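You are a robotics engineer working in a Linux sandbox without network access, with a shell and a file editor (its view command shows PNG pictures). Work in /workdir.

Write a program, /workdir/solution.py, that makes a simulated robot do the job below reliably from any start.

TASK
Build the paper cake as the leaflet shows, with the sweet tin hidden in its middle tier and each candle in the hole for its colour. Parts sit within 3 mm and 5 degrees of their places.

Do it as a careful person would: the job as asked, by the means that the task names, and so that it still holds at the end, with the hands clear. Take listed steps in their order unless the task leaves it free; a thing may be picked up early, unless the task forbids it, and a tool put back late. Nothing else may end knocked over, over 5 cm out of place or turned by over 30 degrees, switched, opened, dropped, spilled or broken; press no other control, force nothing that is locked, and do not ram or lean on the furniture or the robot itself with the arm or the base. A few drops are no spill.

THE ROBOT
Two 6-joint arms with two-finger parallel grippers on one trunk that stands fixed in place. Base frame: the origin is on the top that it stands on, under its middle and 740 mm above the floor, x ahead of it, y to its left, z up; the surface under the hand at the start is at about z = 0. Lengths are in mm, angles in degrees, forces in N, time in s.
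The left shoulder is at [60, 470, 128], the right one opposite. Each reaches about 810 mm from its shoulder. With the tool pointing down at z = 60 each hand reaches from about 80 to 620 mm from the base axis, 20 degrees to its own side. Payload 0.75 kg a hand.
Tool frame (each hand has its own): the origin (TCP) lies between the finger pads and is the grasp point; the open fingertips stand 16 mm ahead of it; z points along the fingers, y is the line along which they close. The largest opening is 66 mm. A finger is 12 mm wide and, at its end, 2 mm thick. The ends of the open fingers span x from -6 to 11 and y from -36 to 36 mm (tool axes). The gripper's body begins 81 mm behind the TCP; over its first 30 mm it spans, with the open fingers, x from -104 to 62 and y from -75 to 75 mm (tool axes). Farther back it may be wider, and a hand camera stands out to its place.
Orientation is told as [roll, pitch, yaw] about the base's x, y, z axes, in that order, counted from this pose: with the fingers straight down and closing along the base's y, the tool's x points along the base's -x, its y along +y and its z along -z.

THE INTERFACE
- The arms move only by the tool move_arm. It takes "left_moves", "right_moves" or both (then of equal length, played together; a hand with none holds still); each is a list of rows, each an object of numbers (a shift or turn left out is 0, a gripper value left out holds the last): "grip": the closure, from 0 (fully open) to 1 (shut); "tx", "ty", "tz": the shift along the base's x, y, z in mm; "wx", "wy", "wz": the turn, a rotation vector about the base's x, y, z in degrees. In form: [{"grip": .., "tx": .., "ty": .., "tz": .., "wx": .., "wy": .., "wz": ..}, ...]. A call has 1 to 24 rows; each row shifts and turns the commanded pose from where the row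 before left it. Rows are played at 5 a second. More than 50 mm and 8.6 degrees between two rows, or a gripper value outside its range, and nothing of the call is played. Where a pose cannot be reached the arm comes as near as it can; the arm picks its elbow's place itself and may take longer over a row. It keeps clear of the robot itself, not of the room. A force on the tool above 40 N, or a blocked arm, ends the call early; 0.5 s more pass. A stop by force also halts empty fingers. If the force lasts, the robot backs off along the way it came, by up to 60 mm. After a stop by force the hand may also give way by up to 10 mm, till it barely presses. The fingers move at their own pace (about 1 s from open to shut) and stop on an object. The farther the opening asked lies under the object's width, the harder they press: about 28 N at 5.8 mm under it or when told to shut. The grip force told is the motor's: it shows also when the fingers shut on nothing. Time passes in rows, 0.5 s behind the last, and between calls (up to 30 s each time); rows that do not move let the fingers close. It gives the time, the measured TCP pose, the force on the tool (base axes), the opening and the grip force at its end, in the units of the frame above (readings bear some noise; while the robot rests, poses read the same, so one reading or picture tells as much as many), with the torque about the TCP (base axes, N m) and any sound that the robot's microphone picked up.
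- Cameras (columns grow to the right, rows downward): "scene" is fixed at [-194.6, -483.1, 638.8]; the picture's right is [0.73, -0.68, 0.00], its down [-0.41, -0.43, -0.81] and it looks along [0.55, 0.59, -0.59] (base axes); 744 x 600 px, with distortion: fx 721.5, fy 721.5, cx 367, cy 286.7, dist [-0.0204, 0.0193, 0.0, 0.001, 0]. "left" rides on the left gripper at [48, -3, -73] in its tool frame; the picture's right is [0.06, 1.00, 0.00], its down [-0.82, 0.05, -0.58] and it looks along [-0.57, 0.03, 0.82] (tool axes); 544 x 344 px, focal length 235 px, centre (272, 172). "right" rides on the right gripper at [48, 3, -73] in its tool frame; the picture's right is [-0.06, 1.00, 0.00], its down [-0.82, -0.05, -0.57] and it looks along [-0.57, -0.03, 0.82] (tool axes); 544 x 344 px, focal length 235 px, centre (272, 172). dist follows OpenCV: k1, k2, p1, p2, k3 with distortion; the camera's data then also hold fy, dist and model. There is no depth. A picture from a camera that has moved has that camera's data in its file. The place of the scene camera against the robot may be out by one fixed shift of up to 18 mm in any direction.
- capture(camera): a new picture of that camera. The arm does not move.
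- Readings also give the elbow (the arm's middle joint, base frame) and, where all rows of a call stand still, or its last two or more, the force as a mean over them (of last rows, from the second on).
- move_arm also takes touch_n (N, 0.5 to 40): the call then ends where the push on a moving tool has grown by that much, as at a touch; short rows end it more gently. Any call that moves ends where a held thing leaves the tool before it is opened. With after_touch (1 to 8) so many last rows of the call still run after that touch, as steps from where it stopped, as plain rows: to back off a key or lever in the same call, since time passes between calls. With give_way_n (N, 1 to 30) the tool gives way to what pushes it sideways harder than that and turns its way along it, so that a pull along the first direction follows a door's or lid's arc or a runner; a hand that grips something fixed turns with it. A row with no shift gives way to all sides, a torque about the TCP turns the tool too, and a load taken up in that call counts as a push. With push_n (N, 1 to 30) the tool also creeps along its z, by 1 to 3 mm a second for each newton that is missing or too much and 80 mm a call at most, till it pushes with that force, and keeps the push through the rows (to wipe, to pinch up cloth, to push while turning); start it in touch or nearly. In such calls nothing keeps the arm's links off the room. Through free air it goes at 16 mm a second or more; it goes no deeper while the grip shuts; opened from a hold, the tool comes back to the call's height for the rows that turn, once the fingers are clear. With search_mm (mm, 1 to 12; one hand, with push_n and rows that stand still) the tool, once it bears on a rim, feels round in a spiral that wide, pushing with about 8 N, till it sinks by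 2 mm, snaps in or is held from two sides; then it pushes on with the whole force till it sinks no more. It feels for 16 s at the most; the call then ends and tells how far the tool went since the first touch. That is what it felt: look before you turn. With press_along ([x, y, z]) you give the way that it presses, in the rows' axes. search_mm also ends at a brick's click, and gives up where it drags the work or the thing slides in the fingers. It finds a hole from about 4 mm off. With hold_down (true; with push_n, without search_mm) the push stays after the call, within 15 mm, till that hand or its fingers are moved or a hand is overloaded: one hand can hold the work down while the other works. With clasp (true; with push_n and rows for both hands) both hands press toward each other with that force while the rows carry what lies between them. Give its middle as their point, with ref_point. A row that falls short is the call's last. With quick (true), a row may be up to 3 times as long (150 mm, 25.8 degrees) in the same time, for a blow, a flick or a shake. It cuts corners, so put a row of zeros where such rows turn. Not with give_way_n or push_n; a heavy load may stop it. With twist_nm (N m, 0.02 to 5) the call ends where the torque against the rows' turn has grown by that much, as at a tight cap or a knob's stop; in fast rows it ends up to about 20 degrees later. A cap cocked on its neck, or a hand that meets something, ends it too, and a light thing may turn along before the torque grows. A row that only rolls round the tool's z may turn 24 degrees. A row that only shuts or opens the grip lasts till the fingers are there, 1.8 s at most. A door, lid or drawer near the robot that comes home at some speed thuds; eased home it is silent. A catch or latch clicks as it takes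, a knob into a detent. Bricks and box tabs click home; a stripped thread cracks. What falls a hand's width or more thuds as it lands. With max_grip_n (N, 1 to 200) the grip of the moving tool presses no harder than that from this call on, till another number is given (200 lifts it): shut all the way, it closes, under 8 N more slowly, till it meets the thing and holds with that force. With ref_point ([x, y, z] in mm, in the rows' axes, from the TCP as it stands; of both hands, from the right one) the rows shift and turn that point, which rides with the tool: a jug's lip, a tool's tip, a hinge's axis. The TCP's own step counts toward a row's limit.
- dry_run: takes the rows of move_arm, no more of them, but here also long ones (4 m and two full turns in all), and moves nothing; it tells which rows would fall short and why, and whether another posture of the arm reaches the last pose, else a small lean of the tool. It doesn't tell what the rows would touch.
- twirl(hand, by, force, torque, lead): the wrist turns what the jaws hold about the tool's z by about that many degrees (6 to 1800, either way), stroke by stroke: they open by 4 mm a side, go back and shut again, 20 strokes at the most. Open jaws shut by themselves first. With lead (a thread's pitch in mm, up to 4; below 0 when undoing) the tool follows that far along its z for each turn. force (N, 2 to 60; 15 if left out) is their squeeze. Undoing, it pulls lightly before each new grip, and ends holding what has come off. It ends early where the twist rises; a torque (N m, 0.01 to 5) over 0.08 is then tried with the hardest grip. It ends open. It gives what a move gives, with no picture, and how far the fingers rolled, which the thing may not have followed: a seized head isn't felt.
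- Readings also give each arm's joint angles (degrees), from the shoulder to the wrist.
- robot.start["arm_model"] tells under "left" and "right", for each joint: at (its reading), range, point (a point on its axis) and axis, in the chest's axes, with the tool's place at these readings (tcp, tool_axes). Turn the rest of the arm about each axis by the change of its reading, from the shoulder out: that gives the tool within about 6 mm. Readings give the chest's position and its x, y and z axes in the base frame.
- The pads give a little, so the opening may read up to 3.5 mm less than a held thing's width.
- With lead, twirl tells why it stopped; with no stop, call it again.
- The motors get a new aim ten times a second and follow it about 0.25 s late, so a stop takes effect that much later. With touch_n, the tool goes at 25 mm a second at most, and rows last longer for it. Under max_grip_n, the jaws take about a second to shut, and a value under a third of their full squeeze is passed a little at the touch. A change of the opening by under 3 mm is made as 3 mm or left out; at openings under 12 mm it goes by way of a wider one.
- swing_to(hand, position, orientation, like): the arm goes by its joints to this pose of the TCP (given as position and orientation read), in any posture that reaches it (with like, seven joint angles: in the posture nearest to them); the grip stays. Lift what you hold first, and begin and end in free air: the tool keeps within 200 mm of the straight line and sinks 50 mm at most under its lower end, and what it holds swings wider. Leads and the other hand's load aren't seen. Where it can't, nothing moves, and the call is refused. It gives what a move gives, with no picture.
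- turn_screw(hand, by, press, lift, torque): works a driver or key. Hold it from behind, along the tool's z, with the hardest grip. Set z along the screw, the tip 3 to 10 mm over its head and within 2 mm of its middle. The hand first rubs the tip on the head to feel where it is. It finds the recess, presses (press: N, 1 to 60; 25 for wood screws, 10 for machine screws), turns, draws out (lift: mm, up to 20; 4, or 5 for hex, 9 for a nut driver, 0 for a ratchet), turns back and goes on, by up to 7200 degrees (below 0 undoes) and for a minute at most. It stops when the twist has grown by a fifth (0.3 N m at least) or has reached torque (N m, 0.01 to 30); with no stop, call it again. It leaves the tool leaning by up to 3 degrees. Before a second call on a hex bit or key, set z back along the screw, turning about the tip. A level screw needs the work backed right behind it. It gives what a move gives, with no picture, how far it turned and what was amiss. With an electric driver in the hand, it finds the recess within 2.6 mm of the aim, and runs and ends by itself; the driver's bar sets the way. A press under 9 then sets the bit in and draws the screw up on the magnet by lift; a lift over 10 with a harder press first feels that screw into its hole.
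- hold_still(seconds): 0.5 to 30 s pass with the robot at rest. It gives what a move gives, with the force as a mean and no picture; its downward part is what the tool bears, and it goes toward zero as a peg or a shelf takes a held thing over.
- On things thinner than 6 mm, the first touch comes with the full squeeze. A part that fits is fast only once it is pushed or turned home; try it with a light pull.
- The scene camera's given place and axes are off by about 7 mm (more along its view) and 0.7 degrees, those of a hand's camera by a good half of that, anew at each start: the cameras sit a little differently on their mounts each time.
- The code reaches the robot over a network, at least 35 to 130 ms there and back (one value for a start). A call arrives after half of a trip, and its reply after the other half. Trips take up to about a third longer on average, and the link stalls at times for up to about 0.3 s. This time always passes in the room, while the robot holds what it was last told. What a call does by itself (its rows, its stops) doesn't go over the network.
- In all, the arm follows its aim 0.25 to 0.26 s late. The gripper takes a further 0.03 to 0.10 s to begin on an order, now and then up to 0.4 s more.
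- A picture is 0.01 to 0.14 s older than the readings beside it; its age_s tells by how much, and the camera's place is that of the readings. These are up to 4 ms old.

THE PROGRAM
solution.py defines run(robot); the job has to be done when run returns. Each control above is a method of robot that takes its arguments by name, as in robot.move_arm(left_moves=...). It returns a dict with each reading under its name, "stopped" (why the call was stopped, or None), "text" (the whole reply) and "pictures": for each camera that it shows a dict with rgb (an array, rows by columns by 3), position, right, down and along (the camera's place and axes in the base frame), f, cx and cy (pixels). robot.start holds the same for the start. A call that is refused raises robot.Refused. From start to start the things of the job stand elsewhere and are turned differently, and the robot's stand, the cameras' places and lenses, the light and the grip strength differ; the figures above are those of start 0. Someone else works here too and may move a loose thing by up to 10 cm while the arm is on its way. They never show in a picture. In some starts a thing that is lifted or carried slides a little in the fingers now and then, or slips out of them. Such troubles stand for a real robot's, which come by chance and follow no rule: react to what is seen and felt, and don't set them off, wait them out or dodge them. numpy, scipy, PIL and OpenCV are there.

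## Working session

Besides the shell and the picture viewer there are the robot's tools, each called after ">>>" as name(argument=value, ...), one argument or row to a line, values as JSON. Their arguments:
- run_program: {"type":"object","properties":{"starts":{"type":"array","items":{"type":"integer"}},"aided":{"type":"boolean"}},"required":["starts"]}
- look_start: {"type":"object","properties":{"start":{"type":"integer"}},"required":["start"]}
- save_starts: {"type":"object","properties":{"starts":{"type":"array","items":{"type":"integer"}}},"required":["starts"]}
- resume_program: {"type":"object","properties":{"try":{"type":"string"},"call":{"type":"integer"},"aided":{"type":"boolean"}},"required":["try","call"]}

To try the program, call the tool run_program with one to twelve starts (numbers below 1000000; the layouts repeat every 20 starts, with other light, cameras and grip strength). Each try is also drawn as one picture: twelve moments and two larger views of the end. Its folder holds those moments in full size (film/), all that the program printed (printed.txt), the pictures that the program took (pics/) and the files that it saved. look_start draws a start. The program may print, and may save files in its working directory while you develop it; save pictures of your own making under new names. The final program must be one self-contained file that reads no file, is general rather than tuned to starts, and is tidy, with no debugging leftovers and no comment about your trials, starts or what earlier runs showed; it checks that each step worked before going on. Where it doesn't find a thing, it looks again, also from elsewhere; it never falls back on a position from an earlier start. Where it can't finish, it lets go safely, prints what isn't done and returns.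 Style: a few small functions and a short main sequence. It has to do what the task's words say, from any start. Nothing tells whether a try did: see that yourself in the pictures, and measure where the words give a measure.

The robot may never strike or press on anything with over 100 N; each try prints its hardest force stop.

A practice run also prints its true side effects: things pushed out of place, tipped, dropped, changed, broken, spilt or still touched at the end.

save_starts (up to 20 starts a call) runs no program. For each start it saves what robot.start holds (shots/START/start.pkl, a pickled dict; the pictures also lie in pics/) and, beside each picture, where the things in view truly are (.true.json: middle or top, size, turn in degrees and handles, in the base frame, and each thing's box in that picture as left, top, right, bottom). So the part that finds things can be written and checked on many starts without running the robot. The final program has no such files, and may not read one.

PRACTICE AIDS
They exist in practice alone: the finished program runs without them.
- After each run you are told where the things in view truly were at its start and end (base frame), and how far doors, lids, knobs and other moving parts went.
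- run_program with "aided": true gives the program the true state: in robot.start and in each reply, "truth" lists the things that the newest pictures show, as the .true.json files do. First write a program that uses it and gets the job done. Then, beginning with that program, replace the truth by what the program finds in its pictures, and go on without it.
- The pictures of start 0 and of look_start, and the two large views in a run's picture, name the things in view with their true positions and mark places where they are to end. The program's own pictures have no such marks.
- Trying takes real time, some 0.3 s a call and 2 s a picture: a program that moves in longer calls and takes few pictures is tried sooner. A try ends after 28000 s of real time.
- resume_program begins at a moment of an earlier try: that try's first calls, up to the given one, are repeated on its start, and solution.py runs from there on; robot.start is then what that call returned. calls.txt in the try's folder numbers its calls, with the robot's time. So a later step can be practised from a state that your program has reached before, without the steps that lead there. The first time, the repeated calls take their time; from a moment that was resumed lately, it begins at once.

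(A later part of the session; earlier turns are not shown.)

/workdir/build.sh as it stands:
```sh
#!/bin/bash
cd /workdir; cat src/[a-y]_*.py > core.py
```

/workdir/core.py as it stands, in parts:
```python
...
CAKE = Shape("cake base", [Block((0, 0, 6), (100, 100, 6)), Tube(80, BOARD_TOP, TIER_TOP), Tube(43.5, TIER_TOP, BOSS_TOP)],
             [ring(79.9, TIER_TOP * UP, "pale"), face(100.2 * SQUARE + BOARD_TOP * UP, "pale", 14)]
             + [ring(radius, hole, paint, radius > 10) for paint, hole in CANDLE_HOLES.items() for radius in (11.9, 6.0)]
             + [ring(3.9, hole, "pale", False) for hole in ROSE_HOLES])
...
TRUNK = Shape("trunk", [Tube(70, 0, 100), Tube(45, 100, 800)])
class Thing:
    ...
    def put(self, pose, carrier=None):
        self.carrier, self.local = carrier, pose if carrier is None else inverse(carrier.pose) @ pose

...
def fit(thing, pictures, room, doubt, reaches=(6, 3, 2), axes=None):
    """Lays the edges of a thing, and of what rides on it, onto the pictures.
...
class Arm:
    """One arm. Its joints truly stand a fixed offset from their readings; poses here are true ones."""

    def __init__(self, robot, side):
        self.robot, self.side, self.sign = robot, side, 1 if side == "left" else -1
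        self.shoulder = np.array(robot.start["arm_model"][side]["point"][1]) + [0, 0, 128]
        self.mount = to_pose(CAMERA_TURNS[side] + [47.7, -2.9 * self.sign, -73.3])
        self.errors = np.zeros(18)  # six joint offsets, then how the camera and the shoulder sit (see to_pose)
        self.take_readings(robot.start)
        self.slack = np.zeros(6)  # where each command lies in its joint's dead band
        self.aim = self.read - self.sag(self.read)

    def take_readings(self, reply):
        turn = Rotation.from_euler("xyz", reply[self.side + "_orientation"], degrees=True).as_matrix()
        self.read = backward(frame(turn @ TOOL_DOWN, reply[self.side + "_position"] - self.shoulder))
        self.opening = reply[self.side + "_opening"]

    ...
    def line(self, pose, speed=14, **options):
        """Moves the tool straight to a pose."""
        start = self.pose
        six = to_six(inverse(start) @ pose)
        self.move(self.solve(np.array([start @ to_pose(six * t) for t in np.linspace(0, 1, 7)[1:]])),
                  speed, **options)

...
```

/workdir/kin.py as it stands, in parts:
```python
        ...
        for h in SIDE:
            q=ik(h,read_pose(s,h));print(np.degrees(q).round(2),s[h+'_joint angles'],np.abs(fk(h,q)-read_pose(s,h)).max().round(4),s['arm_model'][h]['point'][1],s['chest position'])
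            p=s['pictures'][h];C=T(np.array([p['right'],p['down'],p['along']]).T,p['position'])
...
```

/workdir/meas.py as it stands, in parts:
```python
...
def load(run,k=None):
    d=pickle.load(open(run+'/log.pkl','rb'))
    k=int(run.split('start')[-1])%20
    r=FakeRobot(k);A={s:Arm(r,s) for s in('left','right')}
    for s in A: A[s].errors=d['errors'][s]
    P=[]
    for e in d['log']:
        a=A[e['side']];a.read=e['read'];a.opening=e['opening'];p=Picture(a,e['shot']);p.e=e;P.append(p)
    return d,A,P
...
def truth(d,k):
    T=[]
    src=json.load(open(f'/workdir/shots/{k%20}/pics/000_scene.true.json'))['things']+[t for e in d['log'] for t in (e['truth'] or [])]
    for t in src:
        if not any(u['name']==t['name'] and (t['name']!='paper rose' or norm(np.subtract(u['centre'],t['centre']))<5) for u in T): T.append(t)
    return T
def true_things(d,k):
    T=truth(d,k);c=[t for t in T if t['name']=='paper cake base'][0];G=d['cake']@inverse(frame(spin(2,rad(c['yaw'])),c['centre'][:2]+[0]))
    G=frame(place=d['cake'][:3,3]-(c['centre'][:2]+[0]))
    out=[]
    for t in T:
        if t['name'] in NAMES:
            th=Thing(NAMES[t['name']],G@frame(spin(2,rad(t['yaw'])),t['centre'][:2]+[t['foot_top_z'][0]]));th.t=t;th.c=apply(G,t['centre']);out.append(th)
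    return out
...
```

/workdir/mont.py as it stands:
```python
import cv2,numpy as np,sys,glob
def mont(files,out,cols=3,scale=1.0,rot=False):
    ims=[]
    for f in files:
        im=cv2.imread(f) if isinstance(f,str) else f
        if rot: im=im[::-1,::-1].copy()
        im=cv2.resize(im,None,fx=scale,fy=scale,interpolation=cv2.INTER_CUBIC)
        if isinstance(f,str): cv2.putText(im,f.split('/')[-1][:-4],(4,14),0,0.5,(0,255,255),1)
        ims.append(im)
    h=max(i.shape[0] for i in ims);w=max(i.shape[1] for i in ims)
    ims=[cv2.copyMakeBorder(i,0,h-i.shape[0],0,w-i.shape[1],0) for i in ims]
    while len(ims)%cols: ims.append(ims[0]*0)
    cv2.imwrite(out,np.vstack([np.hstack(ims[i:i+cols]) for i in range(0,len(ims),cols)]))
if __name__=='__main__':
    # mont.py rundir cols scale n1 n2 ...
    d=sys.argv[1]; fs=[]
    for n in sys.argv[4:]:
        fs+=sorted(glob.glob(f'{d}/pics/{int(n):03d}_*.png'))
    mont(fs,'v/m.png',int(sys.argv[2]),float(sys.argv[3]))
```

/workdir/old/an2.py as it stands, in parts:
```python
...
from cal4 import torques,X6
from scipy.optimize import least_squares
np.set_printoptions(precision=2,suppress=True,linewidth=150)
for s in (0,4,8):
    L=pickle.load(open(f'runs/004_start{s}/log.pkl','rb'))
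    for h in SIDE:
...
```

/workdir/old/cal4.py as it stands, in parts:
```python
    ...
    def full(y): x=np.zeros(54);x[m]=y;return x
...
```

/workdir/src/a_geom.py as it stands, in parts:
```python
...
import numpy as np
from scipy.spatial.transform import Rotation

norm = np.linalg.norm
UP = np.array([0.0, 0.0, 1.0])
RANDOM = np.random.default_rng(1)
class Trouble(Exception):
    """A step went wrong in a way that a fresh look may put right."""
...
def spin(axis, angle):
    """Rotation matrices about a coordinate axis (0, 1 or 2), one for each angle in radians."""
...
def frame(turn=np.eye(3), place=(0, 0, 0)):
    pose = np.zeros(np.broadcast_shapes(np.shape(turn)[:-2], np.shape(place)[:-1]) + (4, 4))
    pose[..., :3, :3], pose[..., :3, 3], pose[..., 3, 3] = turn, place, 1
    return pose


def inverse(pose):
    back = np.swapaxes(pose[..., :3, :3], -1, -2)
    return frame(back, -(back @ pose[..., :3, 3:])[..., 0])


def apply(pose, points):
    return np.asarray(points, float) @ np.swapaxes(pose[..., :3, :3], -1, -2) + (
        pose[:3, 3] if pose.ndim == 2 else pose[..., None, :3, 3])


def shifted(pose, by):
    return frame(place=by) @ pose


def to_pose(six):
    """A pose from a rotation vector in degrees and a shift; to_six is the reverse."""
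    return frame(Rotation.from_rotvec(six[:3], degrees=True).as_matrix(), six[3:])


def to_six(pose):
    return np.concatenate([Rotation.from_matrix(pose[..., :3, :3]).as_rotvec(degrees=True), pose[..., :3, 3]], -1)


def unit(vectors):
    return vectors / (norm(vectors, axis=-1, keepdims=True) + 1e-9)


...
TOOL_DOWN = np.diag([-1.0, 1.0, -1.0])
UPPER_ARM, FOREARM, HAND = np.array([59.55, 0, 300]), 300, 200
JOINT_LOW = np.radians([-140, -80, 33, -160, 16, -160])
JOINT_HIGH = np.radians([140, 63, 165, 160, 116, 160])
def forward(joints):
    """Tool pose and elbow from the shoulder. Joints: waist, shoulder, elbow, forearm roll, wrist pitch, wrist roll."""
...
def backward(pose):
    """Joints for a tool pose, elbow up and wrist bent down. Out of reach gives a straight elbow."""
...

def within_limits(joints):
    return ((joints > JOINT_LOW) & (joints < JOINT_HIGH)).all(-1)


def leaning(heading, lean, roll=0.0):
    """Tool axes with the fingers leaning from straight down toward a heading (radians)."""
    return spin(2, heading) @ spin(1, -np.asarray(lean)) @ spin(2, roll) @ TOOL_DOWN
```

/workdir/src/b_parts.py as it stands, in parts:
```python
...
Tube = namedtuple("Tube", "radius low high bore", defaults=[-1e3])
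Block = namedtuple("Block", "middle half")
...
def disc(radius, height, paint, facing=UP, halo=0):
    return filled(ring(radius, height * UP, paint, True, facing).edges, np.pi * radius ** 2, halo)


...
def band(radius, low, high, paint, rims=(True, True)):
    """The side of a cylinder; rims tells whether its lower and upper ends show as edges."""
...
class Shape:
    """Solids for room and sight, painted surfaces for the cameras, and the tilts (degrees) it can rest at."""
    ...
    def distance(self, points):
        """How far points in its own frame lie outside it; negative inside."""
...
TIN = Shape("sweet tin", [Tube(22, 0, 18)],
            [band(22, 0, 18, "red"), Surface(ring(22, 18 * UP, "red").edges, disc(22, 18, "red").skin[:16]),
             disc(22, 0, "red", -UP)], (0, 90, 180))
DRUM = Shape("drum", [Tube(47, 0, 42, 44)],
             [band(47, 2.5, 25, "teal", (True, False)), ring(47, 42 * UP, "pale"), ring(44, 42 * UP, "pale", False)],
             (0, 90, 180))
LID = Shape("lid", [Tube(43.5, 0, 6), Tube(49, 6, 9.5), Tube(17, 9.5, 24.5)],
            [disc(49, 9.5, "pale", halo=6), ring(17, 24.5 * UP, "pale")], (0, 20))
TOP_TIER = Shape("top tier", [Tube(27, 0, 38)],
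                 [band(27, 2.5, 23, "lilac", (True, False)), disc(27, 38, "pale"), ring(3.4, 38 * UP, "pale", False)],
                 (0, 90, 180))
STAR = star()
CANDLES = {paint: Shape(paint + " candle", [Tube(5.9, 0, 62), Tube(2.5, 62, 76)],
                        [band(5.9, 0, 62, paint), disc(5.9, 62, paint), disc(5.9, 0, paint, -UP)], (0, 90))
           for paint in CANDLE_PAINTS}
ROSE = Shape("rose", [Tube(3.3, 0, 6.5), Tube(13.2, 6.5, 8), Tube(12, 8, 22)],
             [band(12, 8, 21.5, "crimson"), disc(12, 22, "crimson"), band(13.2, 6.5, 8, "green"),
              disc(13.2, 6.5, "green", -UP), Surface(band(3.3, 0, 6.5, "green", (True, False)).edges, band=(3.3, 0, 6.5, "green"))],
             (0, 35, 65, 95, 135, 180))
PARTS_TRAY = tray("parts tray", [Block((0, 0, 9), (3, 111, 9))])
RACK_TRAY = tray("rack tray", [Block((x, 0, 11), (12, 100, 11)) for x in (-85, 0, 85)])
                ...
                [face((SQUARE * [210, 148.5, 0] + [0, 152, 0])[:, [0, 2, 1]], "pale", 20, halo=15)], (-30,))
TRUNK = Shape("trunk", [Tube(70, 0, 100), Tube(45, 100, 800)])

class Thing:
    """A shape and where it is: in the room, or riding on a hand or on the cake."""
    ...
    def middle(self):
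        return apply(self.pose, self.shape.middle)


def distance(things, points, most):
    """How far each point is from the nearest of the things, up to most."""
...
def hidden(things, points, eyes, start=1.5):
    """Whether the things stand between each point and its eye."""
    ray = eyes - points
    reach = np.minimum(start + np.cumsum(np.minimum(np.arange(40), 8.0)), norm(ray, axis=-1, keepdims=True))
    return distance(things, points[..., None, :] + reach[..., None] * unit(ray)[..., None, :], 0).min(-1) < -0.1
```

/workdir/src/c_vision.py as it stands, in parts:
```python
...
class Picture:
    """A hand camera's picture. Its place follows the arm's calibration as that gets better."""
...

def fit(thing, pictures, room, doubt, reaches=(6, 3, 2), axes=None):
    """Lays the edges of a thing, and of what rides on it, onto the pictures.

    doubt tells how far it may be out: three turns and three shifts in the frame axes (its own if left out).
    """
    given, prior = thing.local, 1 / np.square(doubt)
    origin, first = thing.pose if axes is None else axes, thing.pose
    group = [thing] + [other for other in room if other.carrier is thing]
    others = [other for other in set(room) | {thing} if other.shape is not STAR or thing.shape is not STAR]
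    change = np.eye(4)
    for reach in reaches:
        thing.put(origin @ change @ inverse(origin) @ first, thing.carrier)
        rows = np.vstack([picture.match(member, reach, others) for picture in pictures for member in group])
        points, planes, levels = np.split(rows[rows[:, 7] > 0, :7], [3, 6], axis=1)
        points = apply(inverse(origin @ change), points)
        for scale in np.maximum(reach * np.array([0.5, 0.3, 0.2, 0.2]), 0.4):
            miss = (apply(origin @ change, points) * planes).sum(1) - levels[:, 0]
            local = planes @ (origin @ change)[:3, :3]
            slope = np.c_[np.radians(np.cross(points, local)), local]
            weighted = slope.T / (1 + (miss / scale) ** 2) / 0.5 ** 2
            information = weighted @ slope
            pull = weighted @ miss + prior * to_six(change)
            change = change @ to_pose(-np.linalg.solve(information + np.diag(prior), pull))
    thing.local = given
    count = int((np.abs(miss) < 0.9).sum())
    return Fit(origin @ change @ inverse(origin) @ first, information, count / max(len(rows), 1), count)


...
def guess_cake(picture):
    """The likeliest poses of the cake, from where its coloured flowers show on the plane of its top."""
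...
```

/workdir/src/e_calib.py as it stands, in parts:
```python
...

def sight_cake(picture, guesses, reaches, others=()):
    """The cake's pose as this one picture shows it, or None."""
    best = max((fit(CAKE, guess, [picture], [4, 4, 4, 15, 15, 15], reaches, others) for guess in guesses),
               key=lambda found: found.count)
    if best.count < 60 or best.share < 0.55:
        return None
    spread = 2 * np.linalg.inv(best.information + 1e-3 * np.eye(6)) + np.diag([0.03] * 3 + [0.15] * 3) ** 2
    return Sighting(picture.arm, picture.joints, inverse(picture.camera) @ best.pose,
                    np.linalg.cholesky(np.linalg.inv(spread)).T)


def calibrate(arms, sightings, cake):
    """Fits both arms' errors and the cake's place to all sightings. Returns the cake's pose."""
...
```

View /workdir/v/m.png

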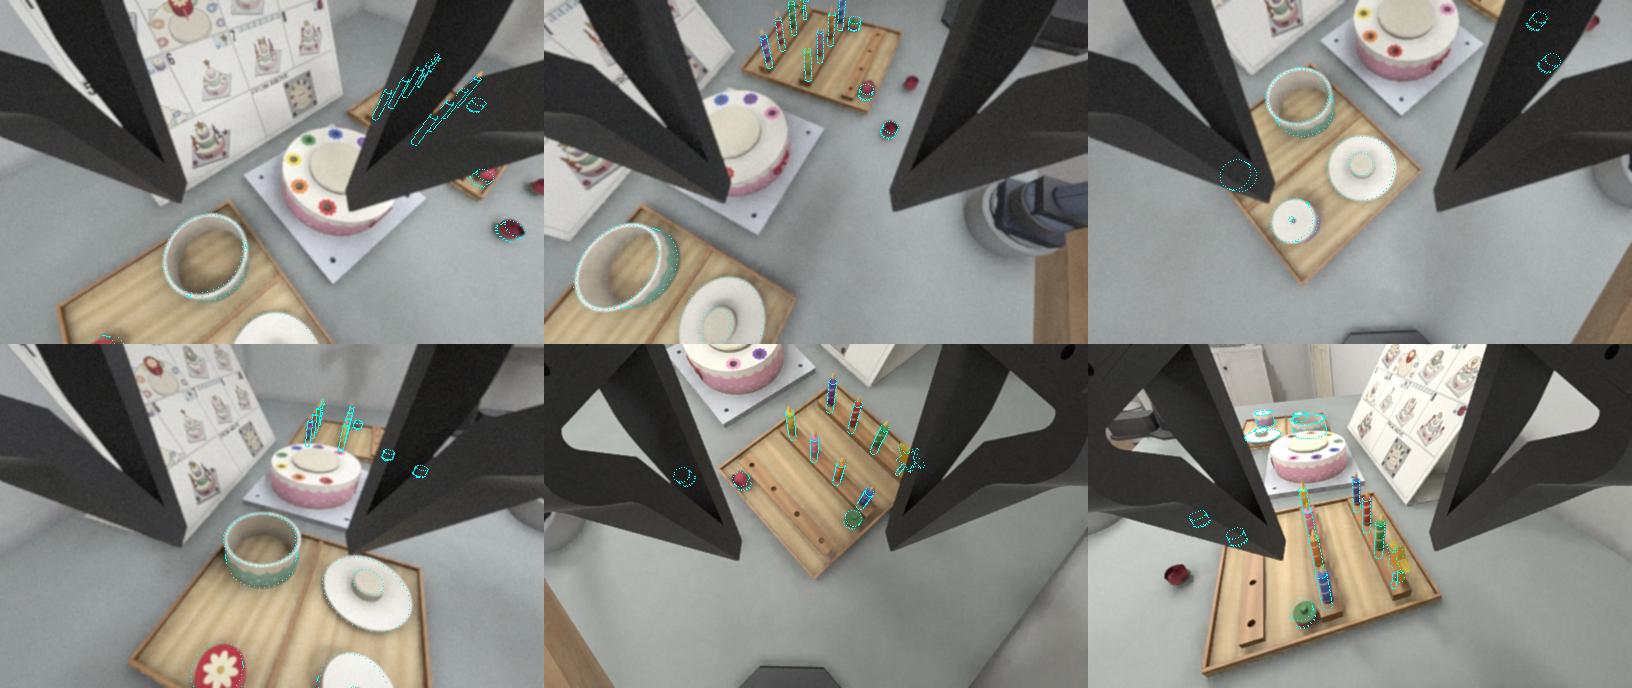

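```bash
cd /workdir && cat > src/d_arm.py <<'EOF'


# ---------------------------------------------------------------- an arm

DEAD_BAND = np.radians([0.27, 0.62, 0.36, 0.12, 0.07, 0.27])  # how far friction holds each joint back
WIDEST = 66.0
# Balls that fill the hand, in the tool frame: x, y, z, radius. A finger's y counts from half the opening.
FINGER_BALLS = np.array([[x, radius, z, radius] for z, radius, xs in (
    (14.5, 1.5, (-3.5, 3.5)), (8, 2.7, (-5, 5)), (0, 4.7, (-6.5, 6.5)), (-10, 7, (-9, 7)), (-22, 9.5, (-13, 9)),
    (-35, 11.5, (-17, 12)), (-48, 13, (-20, 14)), (-66, 14, (-15, 6))) for x in xs])
HAND_BALLS = np.array([[x, y, -87, 15] for x in (-20, 9) for y in range(-66, 67, 22)] + [
    [52, 0, -82, 13], [32, 0, -88, 8], [-18, 0, -115, 32], [-58, 0, -120, 20], [-84, 8, -116, 25], [-84, -8, -116, 25],
    [0, 0, -160, 42], [0, 0, -200, 42]], float)


class Arm:
    """One arm. Its joints truly stand a fixed offset from their readings; poses here are true ones."""

    def __init__(self, robot, side):
        self.robot, self.side = robot, side
        self.shoulder = np.array(robot.start["arm_model"][side]["point"][1]) + robot.start["chest position"]
        self.errors = np.zeros(18)  # six joint offsets, then how the camera and the shoulder sit (see to_pose)
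        self.take_readings(robot.start)
        self.mount = inverse(self.pose) @ self.told_camera(robot.start["pictures"][side])
        self.aimed = self.read  # the readings that the present command should give
        self.lead = np.zeros(6)  # how far the command runs ahead of each joint to overcome its friction

    def take_readings(self, reply):
        turn = Rotation.from_euler("xyz", reply[self.side + "_orientation"], degrees=True).as_matrix()
        self.read = backward(frame(turn @ TOOL_DOWN, reply[self.side + "_position"] - self.shoulder))
        self.opening = reply[self.side + "_opening"]

    @staticmethod
    def told_camera(shot):
        axes = np.array([shot["right"], shot["down"], shot["along"]]).T
        return frame(Rotation.from_matrix(axes).as_matrix(), shot["position"])

    @property
    def joints(self):
        return self.read + np.radians(self.errors[:6])

    @property
    def base(self):
        return shifted(to_pose(self.errors[12:]), self.shoulder)

    @property
    def pose(self):
        return self.tool(self.joints)

    def tool(self, joints):
        return self.base @ forward(joints)[0]

    def solve(self, poses):
        return backward(inverse(self.base) @ poses)

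    def camera(self, read, errors=None):
        errors = self.errors if errors is None else errors
        tool = to_pose(errors[12:]) @ forward(read + np.radians(errors[:6]))[0]
        return shifted(tool @ to_pose(errors[6:12]) @ self.mount, self.shoulder)

    def look(self):
        shot = self.robot.capture(camera=self.side)["pictures"][self.side]
        read = backward(shifted(self.told_camera(shot) @ inverse(self.mount), -self.shoulder))
        self.aimed, self.read = self.aimed + read - self.read, read
        return Picture(self, shot)

    def body(self, joints, opening, load=np.zeros((0, 3))):
        """Centres and radii of balls that fill the hand, points that it carries, and the arm, for rows of joints."""
        finger = FINGER_BALLS + [0, opening / 2, 0, 0]
        hand = np.vstack([finger, finger * [1, -1, 1, 1], HAND_BALLS, np.c_[load, np.zeros(len(load))]])
        tool, elbow = forward(joints)
        along = np.linspace(0.15, 1, 6)[:, None]
        forearm = (1 - along) * apply(tool, [[0, 0, -HAND]]) + along * elbow[:, None]
        centres = np.concatenate([apply(tool, hand[:, :3]), forearm, 0.75 * elbow[:, None]], 1)
        return apply(self.base, centres), np.r_[hand[:, 3], [42] * 5, 55, 55]

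    def command(self):
        """The pose to ask for, allowing for friction and for how far gravity bends each joint."""
        tool, elbow = forward(self.aimed)
        out = spin(2, self.aimed[0])[:, 0]
        wrist, hand = tool[:3, 3] - HAND * tool[:3, 2], tool[:3, 3] - 110 * tool[:3, 2]
        roll_axis = unit(wrist - elbow)
        twist = np.cross(UP, hand - wrist)
        sag = [0, out @ (3.0 * elbow + 0.7 * wrist + 1.3 * hand), out @ (0.7 * wrist + 1.3 * hand - 2.0 * elbow),
               9 * twist @ roll_axis, 3 * twist @ unit(np.cross(roll_axis, tool[:3, 2])), 0]
        return forward(self.aimed + self.lead - np.radians(sag) / 1000)[0]

    def play(self, path, touching=False):
        """Follows joint positions, one a row. Unless it may be touching, later moves start from where it got to."""
        poses = [self.command()]
        for target in np.asarray(path) - np.radians(self.errors[:6]):
            moves = np.abs(target - self.aimed) > 1e-4
            self.lead = np.where(moves, np.sign(target - self.aimed) * DEAD_BAND, self.lead)
            self.aimed = np.where(moves, target, self.aimed)
            poses.append(self.command())
        poses = np.array(poses + poses[-1:])
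        turns = Rotation.from_matrix(poses[1:, :3, :3] @ np.swapaxes(poses[:-1, :3, :3], 1, 2)).as_rotvec(degrees=True)
        rows = [dict(zip(("tx", "ty", "tz", "wx", "wy", "wz"), move))
                for move in np.c_[np.diff(poses[:, :3, 3], axis=0), turns].tolist()]
        for first in range(0, len(rows), 24):
            self.send(rows[first:first + 24])
        if not touching:
            self.aimed = self.read

    def send(self, rows, **options):
        reply = self.robot.move_arm(**{self.side + "_moves": rows}, **options)
        self.take_readings(reply)
        if reply["stopped"]:
            self.aimed, self.lead = self.read, np.zeros(6)
            raise Trouble(f"the {self.side} arm stopped: {reply['stopped']}")

    def follow(self, path, speeds, touching=False):
        """Plays a finely sampled path at so many mm a row, easing in and out."""
        gone = np.r_[0, np.cumsum(strides(self.tool(path)) + 1e-6)]
        speeds = np.minimum(speeds, np.minimum(4 + 0.9 * gone, 1.5 + 1.2 * (gone[-1] - gone)))
        speeds = (speeds + 0.7 * np.abs(gone - gone[:, None])).min(1)
        time = np.r_[0, np.cumsum(np.diff(gone) / speeds[1:])]
        marks = np.linspace(0, time[-1], int(time[-1]) + 2)[1:]
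        self.play(np.stack([np.interp(marks, time, column) for column in path.T], 1), touching)

    def line(self, pose, speed=8, touching=False):
        """Moves the tool straight to a pose."""
        start = self.tool(self.aimed + np.radians(self.errors[:6]))
        six = to_six(inverse(start) @ pose)
        path = self.solve(start @ to_pose(six * np.linspace(0, 1, 30)[:, None]))
        if not within_limits(path, -0.04).all():
            raise Trouble(f"the {self.side} arm cannot reach that far")
        self.follow(path, speed, touching)

    def creep(self, pose, point, touching=False):
        """A short exact move of a point on the tool. The sticky big joints do not reverse; the wrist makes up for it."""
        def miss(joints):
            tool = self.tool(joints)
            return np.r_[(apply(tool, point) - apply(pose, point)) / [0.1, 0.1, 0.3],
                         to_six(inverse(pose) @ tool)[:3] / 0.5, np.degrees(joints - start) / 5]

        start = self.aimed + np.radians(self.errors[:6])
        sticky = self.lead * [1, 1, 1, 0, 0, 1]
        limits = np.where(sticky > 0, start - 1e-6, -np.inf), np.where(sticky < 0, start + 1e-6, np.inf)
        self.follow(np.linspace(start, least_squares(miss, start, bounds=limits).x, 12), 3, touching)

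    def settle(self, pose, point, within=0.2):
        """Brings a point on the tool exactly to where it lies at the given pose."""
        for _ in range(5):
            miss = apply(self.pose, point) - apply(pose, point)
            if norm(miss * [1, 1, 0.25]) < within:
                return
            self.line(pose, 4) if norm(miss) > 4 else self.creep(pose, point)

    def open_to(self, width, **options):
        self.send([{"grip": float(np.clip(1 - width / WIDEST, 0, 1))}], **options)


def strides(poses):
    """The length of each step along poses, a degree counting as 5 mm."""
    steps = inverse(poses[..., :-1, :, :]) @ poses[..., 1:, :, :]
    angle = np.arccos(np.clip((np.trace(steps, axis1=-2, axis2=-1) - 2) / 2, -1, 1))
    return np.maximum(norm(steps[..., :3, 3], axis=-1), 5 * np.degrees(angle))
EOF
cat > src/e_room.py <<'EOF'


# ---------------------------------------------------------------- moving through the room

class Room:
    """The two arms and all that is known to stand on the table."""

    def __init__(self, robot):
        self.arms = Arm(robot, "left"), Arm(robot, "right")
        self.things = [Thing(TRUNK, np.eye(4))]
        self.floor = 100.0  # until the table has been surveyed, all below this height counts as taken
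        self.pictures = []

    def load(self, arm):
        return next((thing for thing in self.things if thing.carrier is arm), None)

    def gaps(self, arm, joints, opening, things):
        """The free room around each ball of an arm and its load, up to 35 mm, for rows of joints."""
        load = self.load(arm)
        carried = apply(load.local, load.shape.hull) if load in things else np.zeros((0, 3))
        centres, radii = arm.body(joints, opening, carried)
        gaps = np.minimum(distance([thing for thing in things if thing is not load], centres, 80),
                          centres[..., 2] - self.floor)
        other = self.arms[arm is self.arms[0]]
        (balls,), sizes = other.body(other.joints[None], other.opening)
        near = ((centres > balls.min(0) - 150) & (centres < balls.max(0) + 150)).all(-1)
        gaps[near] = np.minimum(gaps[near], (cdist(centres[near], balls) - sizes - 15).min(1))
        return np.minimum(gaps - radii, 35)

    def ways_out(self, arm, joints):
        """Postures above and behind a posture."""
        pose = arm.tool(joints)
        back = unit((arm.shoulder - pose[:3, 3]) * [1, 1, 0])
        shifts = np.array([40 * UP, 90 * UP, 160 * UP, 60 * UP + 40 * back, 120 * UP + 70 * back, 180 * UP + 130 * back,
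                           -70 * pose[:3, 2]])
        ways = arm.solve(shifted(pose, shifts))
        return ways[within_limits(ways)]

    def travel(self, arm, goal):
        """Takes an arm to a posture by the roomiest short way, slowly where things are near."""
        nodes = np.vstack([arm.joints, goal, self.ways_out(arm, arm.joints), self.ways_out(arm, goal), parked(arm)])
        first, second = np.triu_indices(len(nodes), 1)
        paths = np.linspace(nodes[first], nodes[second], 20, axis=1)
        gaps = self.gaps(arm, paths.reshape(-1, 6), arm.opening, self.things).min(1).reshape(-1, 20)
        steps = strides(arm.tool(paths))
        worst = np.minimum(gaps[:, 1:], gaps[:, :-1]) - 0.4 * steps - min(gaps[0, 0] - 3, gaps[0, -1] - 3, 0)
        costs = np.zeros((len(nodes), len(nodes)))
        costs[first, second] = 15 + (steps * (1 + (12 / np.maximum(worst, 0.1)) ** 3)).sum(1)
        total, before = dijkstra(costs, False, 1, True)
        if total[0] > 1e6:
            raise Trouble(f"no free way for the {arm.side} arm")
        route = [0]
        while route[-1] != 1:
            route.append(before[route[-1]])
        path = np.vstack([np.linspace(nodes[a], nodes[b], 40) for a, b in zip(route, route[1:])])
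        gaps = self.gaps(arm, path, arm.opening, self.things).min(1)
        arm.follow(path, np.clip(0.9 * gaps, 5, 29))

    def park(self, arm):
        if np.abs(arm.joints - parked(arm)).max() > 0.1:
            self.travel(arm, parked(arm))

    def vantages(self, arm, point, span, ignore=None):
        """Postures with a clear look at a point from about span away, and the direction of each look."""
        count = 2500
        heading = np.arctan2(*(point - arm.shoulder)[1::-1])
        turns = leaning(heading + RANDOM.uniform(-1.7, 1.7, count), RANDOM.uniform(-0.2, 1.0, count),
                        RANDOM.vonmises(0, 0.8, count))
        camera = to_pose(arm.errors[6:12]) @ arm.mount
        looks = turns @ camera[:3, :3] @ unit(np.array([0, -0.22, 1]))
        eyes = point - looks * span * RANDOM.uniform(0.85, 1.25, (count, 1))
        joints = arm.solve(frame(turns, eyes - turns @ camera[:3, 3]))
        keep = within_limits(joints, 0.03) & (looks[:, 2] < -0.35)
        keep[keep] = ~hidden([thing for thing in self.things if thing is not ignore], point, eyes[keep], 8)
        keep[keep] = self.gaps(arm, joints[keep], arm.opening, self.things).min(1) > 20
        return joints[keep], looks[keep]

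    def view(self, arm, point, span, count, ignore=None):
        """Pictures of a point from well-spread directions."""
        self.park(self.arms[arm is self.arms[0]])
        for further in (1, 1.4, 2):
            joints, looks = self.vantages(arm, point, span * further, ignore)
            if len(joints) > 15:
                break
        pictures, spread = [], np.full(len(joints), 1.2)
        for _ in range(count if len(joints) else 0):
            best = np.argmax(spread - 1.2 * np.abs(looks[:, 2] + 0.68) - 0.1 * norm(joints - arm.joints, axis=1))
            self.travel(arm, joints[best])
            pictures.append(arm.look())
            spread = np.minimum(spread, norm(looks - looks[best], axis=1))
        return pictures

    def nearer_arm(self, point):
        return min(self.arms, key=lambda arm: norm(arm.shoulder - point))


def parked(arm):
    side = np.sign(arm.shoulder[1])
    return arm.solve(frame(leaning(-0.4 * side, 0), arm.shoulder + [250, -70 * side, 140]))
EOF
mv src/e_calib.py src/f_calib.py; python - <<'EOF'
s=open('src/a_geom.py').read()
s=s.replace("from scipy.spatial.transform import Rotation","from scipy.optimize import least_squares\nfrom scipy.sparse.csgraph import dijkstra\nfrom scipy.spatial.distance import cdist\nfrom scipy.spatial.transform import Rotation")
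s=s.replace("to_pose(six):\n    \"\"\"A pose from a rotation vector in degrees and a shift; to_six is the reverse.\"\"\"\n    return frame(Rotation.from_rotvec(six[:3], degrees=True).as_matrix(), six[3:])","to_pose(six):\n    \"\"\"A pose from a rotation vector in degrees and a shift; to_six is the reverse.\"\"\"\n    return frame(Rotation.from_rotvec(six[..., :3], degrees=True).as_matrix(), six[..., 3:])")
s=s.replace("def within_limits(joints):\n    return ((joints > JOINT_LOW) & (joints < JOINT_HIGH)).all(-1)","def within_limits(joints, margin=0.0):\n    return ((joints > JOINT_LOW + margin) & (joints < JOINT_HIGH - margin)).all(-1)")
open('src/a_geom.py','w').write(s)
s=open('src/f_calib.py').read()
s=s.replace('''def sight_cake(picture, guesses, reaches, others=()):
    """The cake's pose as this one picture shows it, or None."""
    best = max((fit(CAKE, guess, [picture], [4, 4, 4, 15, 15, 15], reaches, others) for guess in guesses),
               key=lambda found: found.count)''','''def sight_cake(picture):
    """The cake's pose as this one picture shows it, or None."""
    best = max((fit(Thing(CAKE, guess), [picture], [], [4, 4, 4, 15, 15, 15], (12, 8, 4, 2, 2))
                for guess in guess_cake(picture)), key=lambda found: found.count)''')
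s+='''

def find_cake_first(room):
    """A rough place for the cake, seen with either hand from high above the middle of the table."""
    for x, y in ((350, 0), (250, 100), (450, -100), (250, -100), (450, 100)):
        for arm in room.arms:
            for picture in room.view(arm, np.array([x, y, 50.0]), 330, 1):
                sighting = sight_cake(picture)
                if sighting:
                    return picture.camera @ sighting.cake_in_camera
    raise Trouble("the cake base is nowhere to be seen")


def learn_arms(room, cake):
    """Looks at the cake from postures as unlike as can be, and fits the arms' errors to what is seen."""
    sightings = []
    for arm in room.arms:
        room.park(room.arms[arm is room.arms[0]])
        postures, _ = room.vantages(arm, cake.middle + 15 * UP, 230, cake)
        novelty, enough = np.full(len(postures), np.inf), len(sightings) + 10
        for _ in range(16):
            novelty = np.minimum(novelty, norm((postures - arm.joints) * [4, 2, 2, 2, 2, 0.6], axis=1))
            room.travel(arm, postures[novelty.argmax()])
            room.pictures.append(arm.look())
            sighting = sight_cake(room.pictures[-1])
            if sighting:
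                sightings.append(sighting)
                cake.put(calibrate(room.arms, sightings, cake.pose))
            if len(sightings) == enough:
                break
    return sightings
'''
open('src/f_calib.py','w').write(s)
EOF
python - <<'EOF'
import pickle
s=pickle.load(open('/workdir/shots/0/start.pkl','rb'));print([k for k in s]);print(s['arm_model']['left']['point'],s['pictures']['left']['position'],s['pictures']['left']['right'])
from meas import *
for k in range(10):
    d=pickle.load(open(f'runs/006_start{k}/log.pkl','rb'));print(k,[(t['tilt'],t['centre'][2]) for t in truth(d,k) if 'rose' in t['name']])
EOF
```

```text
['stopped', 'text', 'time_s', 'left_position', 'left_orientation', 'left_contact_force', 'left_torque', 'left_opening', 'left_grip_force', 'left_joint angles', 'left_elbow', 'right_position', 'right_orientation', 'right_contact_force', 'right_torque', 'right_opening', 'right_grip_force', 'right_joint angles', 'right_elbow', 'chest position', 'chest axes', 'pictures', 'arm_model']
[[60.0, 470.0, -48.0], [60.0, 470.0, 0.0], [60.0, 470.0, 0.0], [159.8, 273.2, 211.8], [246.3, 102.7, 270.7], [289.5, 17.5, 300.1], [288.2, 19.8, 195.4]] [239.5  18.2 302.5] [-0.0546  0.9983  0.0207]
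0 [(0, 12.0), (64, 21.0), (180, 20.0)]
1 [(0, 12.0), (0, 23.0), (0, 12.0)]
2 [(41, 11.0), (0, 12.0), (64, 21.0)]
3 [(0, 20.0), (0, 12.0), (0, 12.0), (90, 13.0)]
4 [(90, 13.0), (0, 12.0), (0, 12.0)]
5 [(0, 12.0), (0, 20.0), (0, 23.0)]
6 [(90, 13.0), (40, 19.0), (0, 12.0)]
7 [(0, 12.0), (41, 11.0), (180, 20.0)]
8 [(0, 12.0), (0, 12.0), (40, 19.0)]
9 [(0, 12.0), (0, 12.0), (180, 20.0)]
```

```bash
cd /workdir && python - <<'EOF'
s=open('src/b_parts.py').read()
a=s.index('ROSE = Shape');b=s.index('PARTS_TRAY =')
s=s[:a]+'''ROSE = Shape("rose", [Tube(3.3, 0, 8.5), Tube(13.2, 8.5, 10), Tube(12, 10, 24)],
             [band(12, 10, 22, "crimson"), disc(12, 22.5, "crimson"), band(13.2, 8.5, 10, "green"),
              disc(13.2, 8.5, "green", -UP), band(3.3, 0, 8.5, "green", (True, False))._replace(skin=np.zeros((0, 8)))],
             (0, 41, 65, 90, 135, 180))
'''+s[b:]
s=s.replace('TRUNK = Shape(','BACK_WALL = Shape("room kept for the leaflet", [Block((0, 6, 151), (450, 6, 150))])\nTRUNK = Shape(')
open('src/b_parts.py','w').write(s)
EOF
cat > src/g_survey.py <<'EOF'


# ---------------------------------------------------------------- finding the things

def wall_at(x):
    return frame(spin(2, -np.pi / 2) @ spin(0, np.radians(-30)), [x, 0, 0])


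def survey(room):
    """Pictures of the whole working area."""
    pictures = []
    for arm in room.arms:
        for x, y in ((420, 330), (260, 350), (190, 150), (380, 200)):
            pictures += room.view(arm, np.array([x, y * np.sign(arm.shoulder[1]), 20]), 270, 2)
    return pictures
EOF
./build.sh; cat > dev.py <<'EOF'
"""dev logging around core"""
import sys,pickle,time,json; sys.path.insert(0,'/workdir')
import core
from core import *
np.set_printoptions(precision=2,suppress=True,linewidth=170)
rad=np.radians
LOG=[];MOVES=[];G=dict(tag='',room=None)
def tag(t): G['tag']=t
_look=Arm.look
def look(s):
    cap=s.robot.capture;box={}
    class R:
        def capture(_,**k): box['o']=cap(**k);return box['o']
    r=s.robot;s.robot=R();p=_look(s);s.robot=r;o=box['o'];room=G['room']
    sh=dict(o['pictures'][s.side])
    LOG.append(dict(tag=G['tag'],side=s.side,shot=sh,read=s.read.copy(),opening=s.opening,truth=o.get('truth'),mount=s.mount,all={b.side:(b.read.copy(),b.opening) for b in room.arms},
        things=[(t.shape.name,t.pose,'arm' if isinstance(t.carrier,Arm) else None if t.carrier is None else 'cake') for t in room.things]));p.n=len(LOG)-1
    return p
Arm.look=look
_play=Arm.play
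def play(s,path,touching=False):
    a0,l0,r0=s.aimed.copy(),s.lead.copy(),s.read.copy()
    _play(s,path,touching);MOVES.append(dict(side=s.side,tag=G['tag'],aimed0=a0,lead0=l0,read0=r0,path=np.asarray(path)-rad(s.errors[:6]),lead=s.lead.copy(),read=s.read.copy(),touching=touching))
Arm.play=play
_init=Room.__init__
def init(s,robot): _init(s,robot);G['room']=s
Room.__init__=init
def save():
    room=G['room'];cake=[t for t in room.things if t.shape is CAKE]
    pickle.dump(dict(log=LOG,moves=MOVES,cake=cake[0].pose if cake else None,errors={a.side:a.errors for a in room.arms}),open('log.pkl','wb'))
NAMES={'sweet tin':TIN,'middle tier drum':DRUM,'tier lid':LID,'top tier':TOP_TIER,'star topper':STAR,'paper rose':ROSE,**{p+' paper candle':s for p,s in CANDLES.items()}}
EOF
cat > solution.py <<'EOF'
import sys; sys.path.insert(0,'/workdir')
from dev import *
def run(robot):
    room=Room(robot)
    try:
        wall=Thing(BACK_WALL,wall_at(470));room.things.append(wall);tag('first')
        cake=Thing(CAKE,find_cake_first(room));cake.put(frame(spin(2,np.arctan2(cake.pose[1,0],cake.pose[0,0])),cake.pose[:3,3]*[1,1,0]));room.things.append(cake);wall.put(wall_at(max(470,cake.middle[0]+90)))
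        tag('tour');S=learn_arms(room,cake);print(len(S),norm(calibrate.miss,axis=1).max().round(1),round(time.process_time()))
        tag('survey');survey(room)
        tc=[t for t in robot.start['truth'] if t['name']=='paper cake base'][0];off=cake.pose[:3,3]-(tc['centre'][:2]+[0])
        T=[t for t in robot.start['truth'] if t['name'] in NAMES]
        for t in T: room.things.append(Thing(NAMES[t['name']],frame(spin(2,rad(t['yaw'])),off+(t['centre'][:2]+[t['foot_top_z'][0]]))))
        room.floor=22
        for t,th in zip(T,room.things[3:]):
            if 'candle' in t['name'] and RANDOM.random()<.6: continue
            tag(t['name']);p=off+t['centre'];room.view(room.nearer_arm(p),p,110+1.3*th.shape.size,3,th)
        print(round(time.process_time()))
    finally: save()
EOF
python - <<'EOF'
s=open('/workdir/meas.py').read()
s=s.replace("a.read=e['read'];","a.read=e['read'];a.mount=e.get('mount',a.mount);")
open('/workdir/meas.py','w').write(s)
EOF
cat > fake.py <<'EOF'
"""kinematic stand-in to check planners offline"""
from meas import *
import time
class Fake(FakeRobot):
    def move_arm(s,**k):
        side='left' if 'left_moves' in k else 'right';a=s.arms[side=='right']
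        for r in k[side+'_moves']:
            assert norm([r.get(x,0) for x in('tx','ty','tz')])<50 and norm([r.get(x,0) for x in('wx','wy','wz')])<8.6,r
        s.rows+=len(k[side+'_moves']);T=forward(a.aimed)[0];g=k[side+'_moves'][0].get('grip')
        return {side+'_orientation':Rotation.from_matrix(T[:3,:3]@TOOL_DOWN).as_euler('xyz',degrees=True),side+'_position':T[:3,3]+a.shoulder,side+'_opening':a.opening if g is None else 66*(1-g),'stopped':None}
if __name__=='__main__':
    r=Fake(0);r.rows=0;room=Room(r);r.arms=room.arms;Arm.look=lambda s:print(s.side,s.pose[:3,3],np.degrees(s.joints),r.rows,round(time.process_time(),1))
    room.things+=[Thing(BACK_WALL,wall_at(490)),Thing(CAKE,frame(place=[400,44,0]))]
    survey(room)
EOF
python fake.py
```

```text
left [365.58 165.87 200.21] [ -54.04   23.51   66.03   20.77  104.53 -119.47] 37 0.6
left [470.65 490.75 187.01] [  21.84   13.4    90.68  -41.91   88.06 -154.14] 79 0.6
left [413.44 448.42 182.9 ] [  12.1    16.27   86.59  -29.76  106.59 -143.96] 93 0.7
left [188.55 260.93 147.95] [ -73.8    -9.84  120.11   19.02   85.99 -120.41] 134 0.7
left [ 80.18 147.59 145.95] [-101.21   -4.03  114.18   25.39   73.87 -115.5 ] 150 0.9
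left [352.14 134.23 175.88] [ -34.21   32.65   62.84  -36.96  109.33 -143.02] 189 1.0
left [314.25 121.38 138.74] [ -64.36   19.97   83.25   23.12   85.37 -121.58] 214 1.1
left [446.37 314.72 161.16] [  -2.21   11.21   99.68  -46.11   76.68 -145.97] 251 1.2
right [ 288.79 -395.43  175.21] [ 15.94 -38.74 136.99   3.05  56.69 -20.47] 325 1.4
right [ 399.36 -206.89  160.26] [ 47.34  22.09  75.77 -20.92  94.72 134.01] 368 1.4
right [ 225.16 -229.52  159.17] [ 68.08  -0.9  108.08 -18.46  90.21 153.99] 383 1.6
right [ 367.26 -414.32  153.73] [ -6.24   6.28 103.78  26.42  94.05 148.2 ] 411 1.6
right [ 336.43 -243.18  201.91] [ 16.17   3.6  102.81  44.79  89.22 135.87] 426 1.8
right [  42.78 -162.72  176.83] [109.14  -7.87 112.45 -25.34  80.31 113.34] 473 1.8
right [ 249.42 -140.57  174.02] [ 73.24   2.88 100.63 -26.31  76.76 113.04] 490 2.0
right [ 437.68 -328.28  161.41] [  0.4    7.05 105.13  46.68  72.93 155.17] 532 2.1
```

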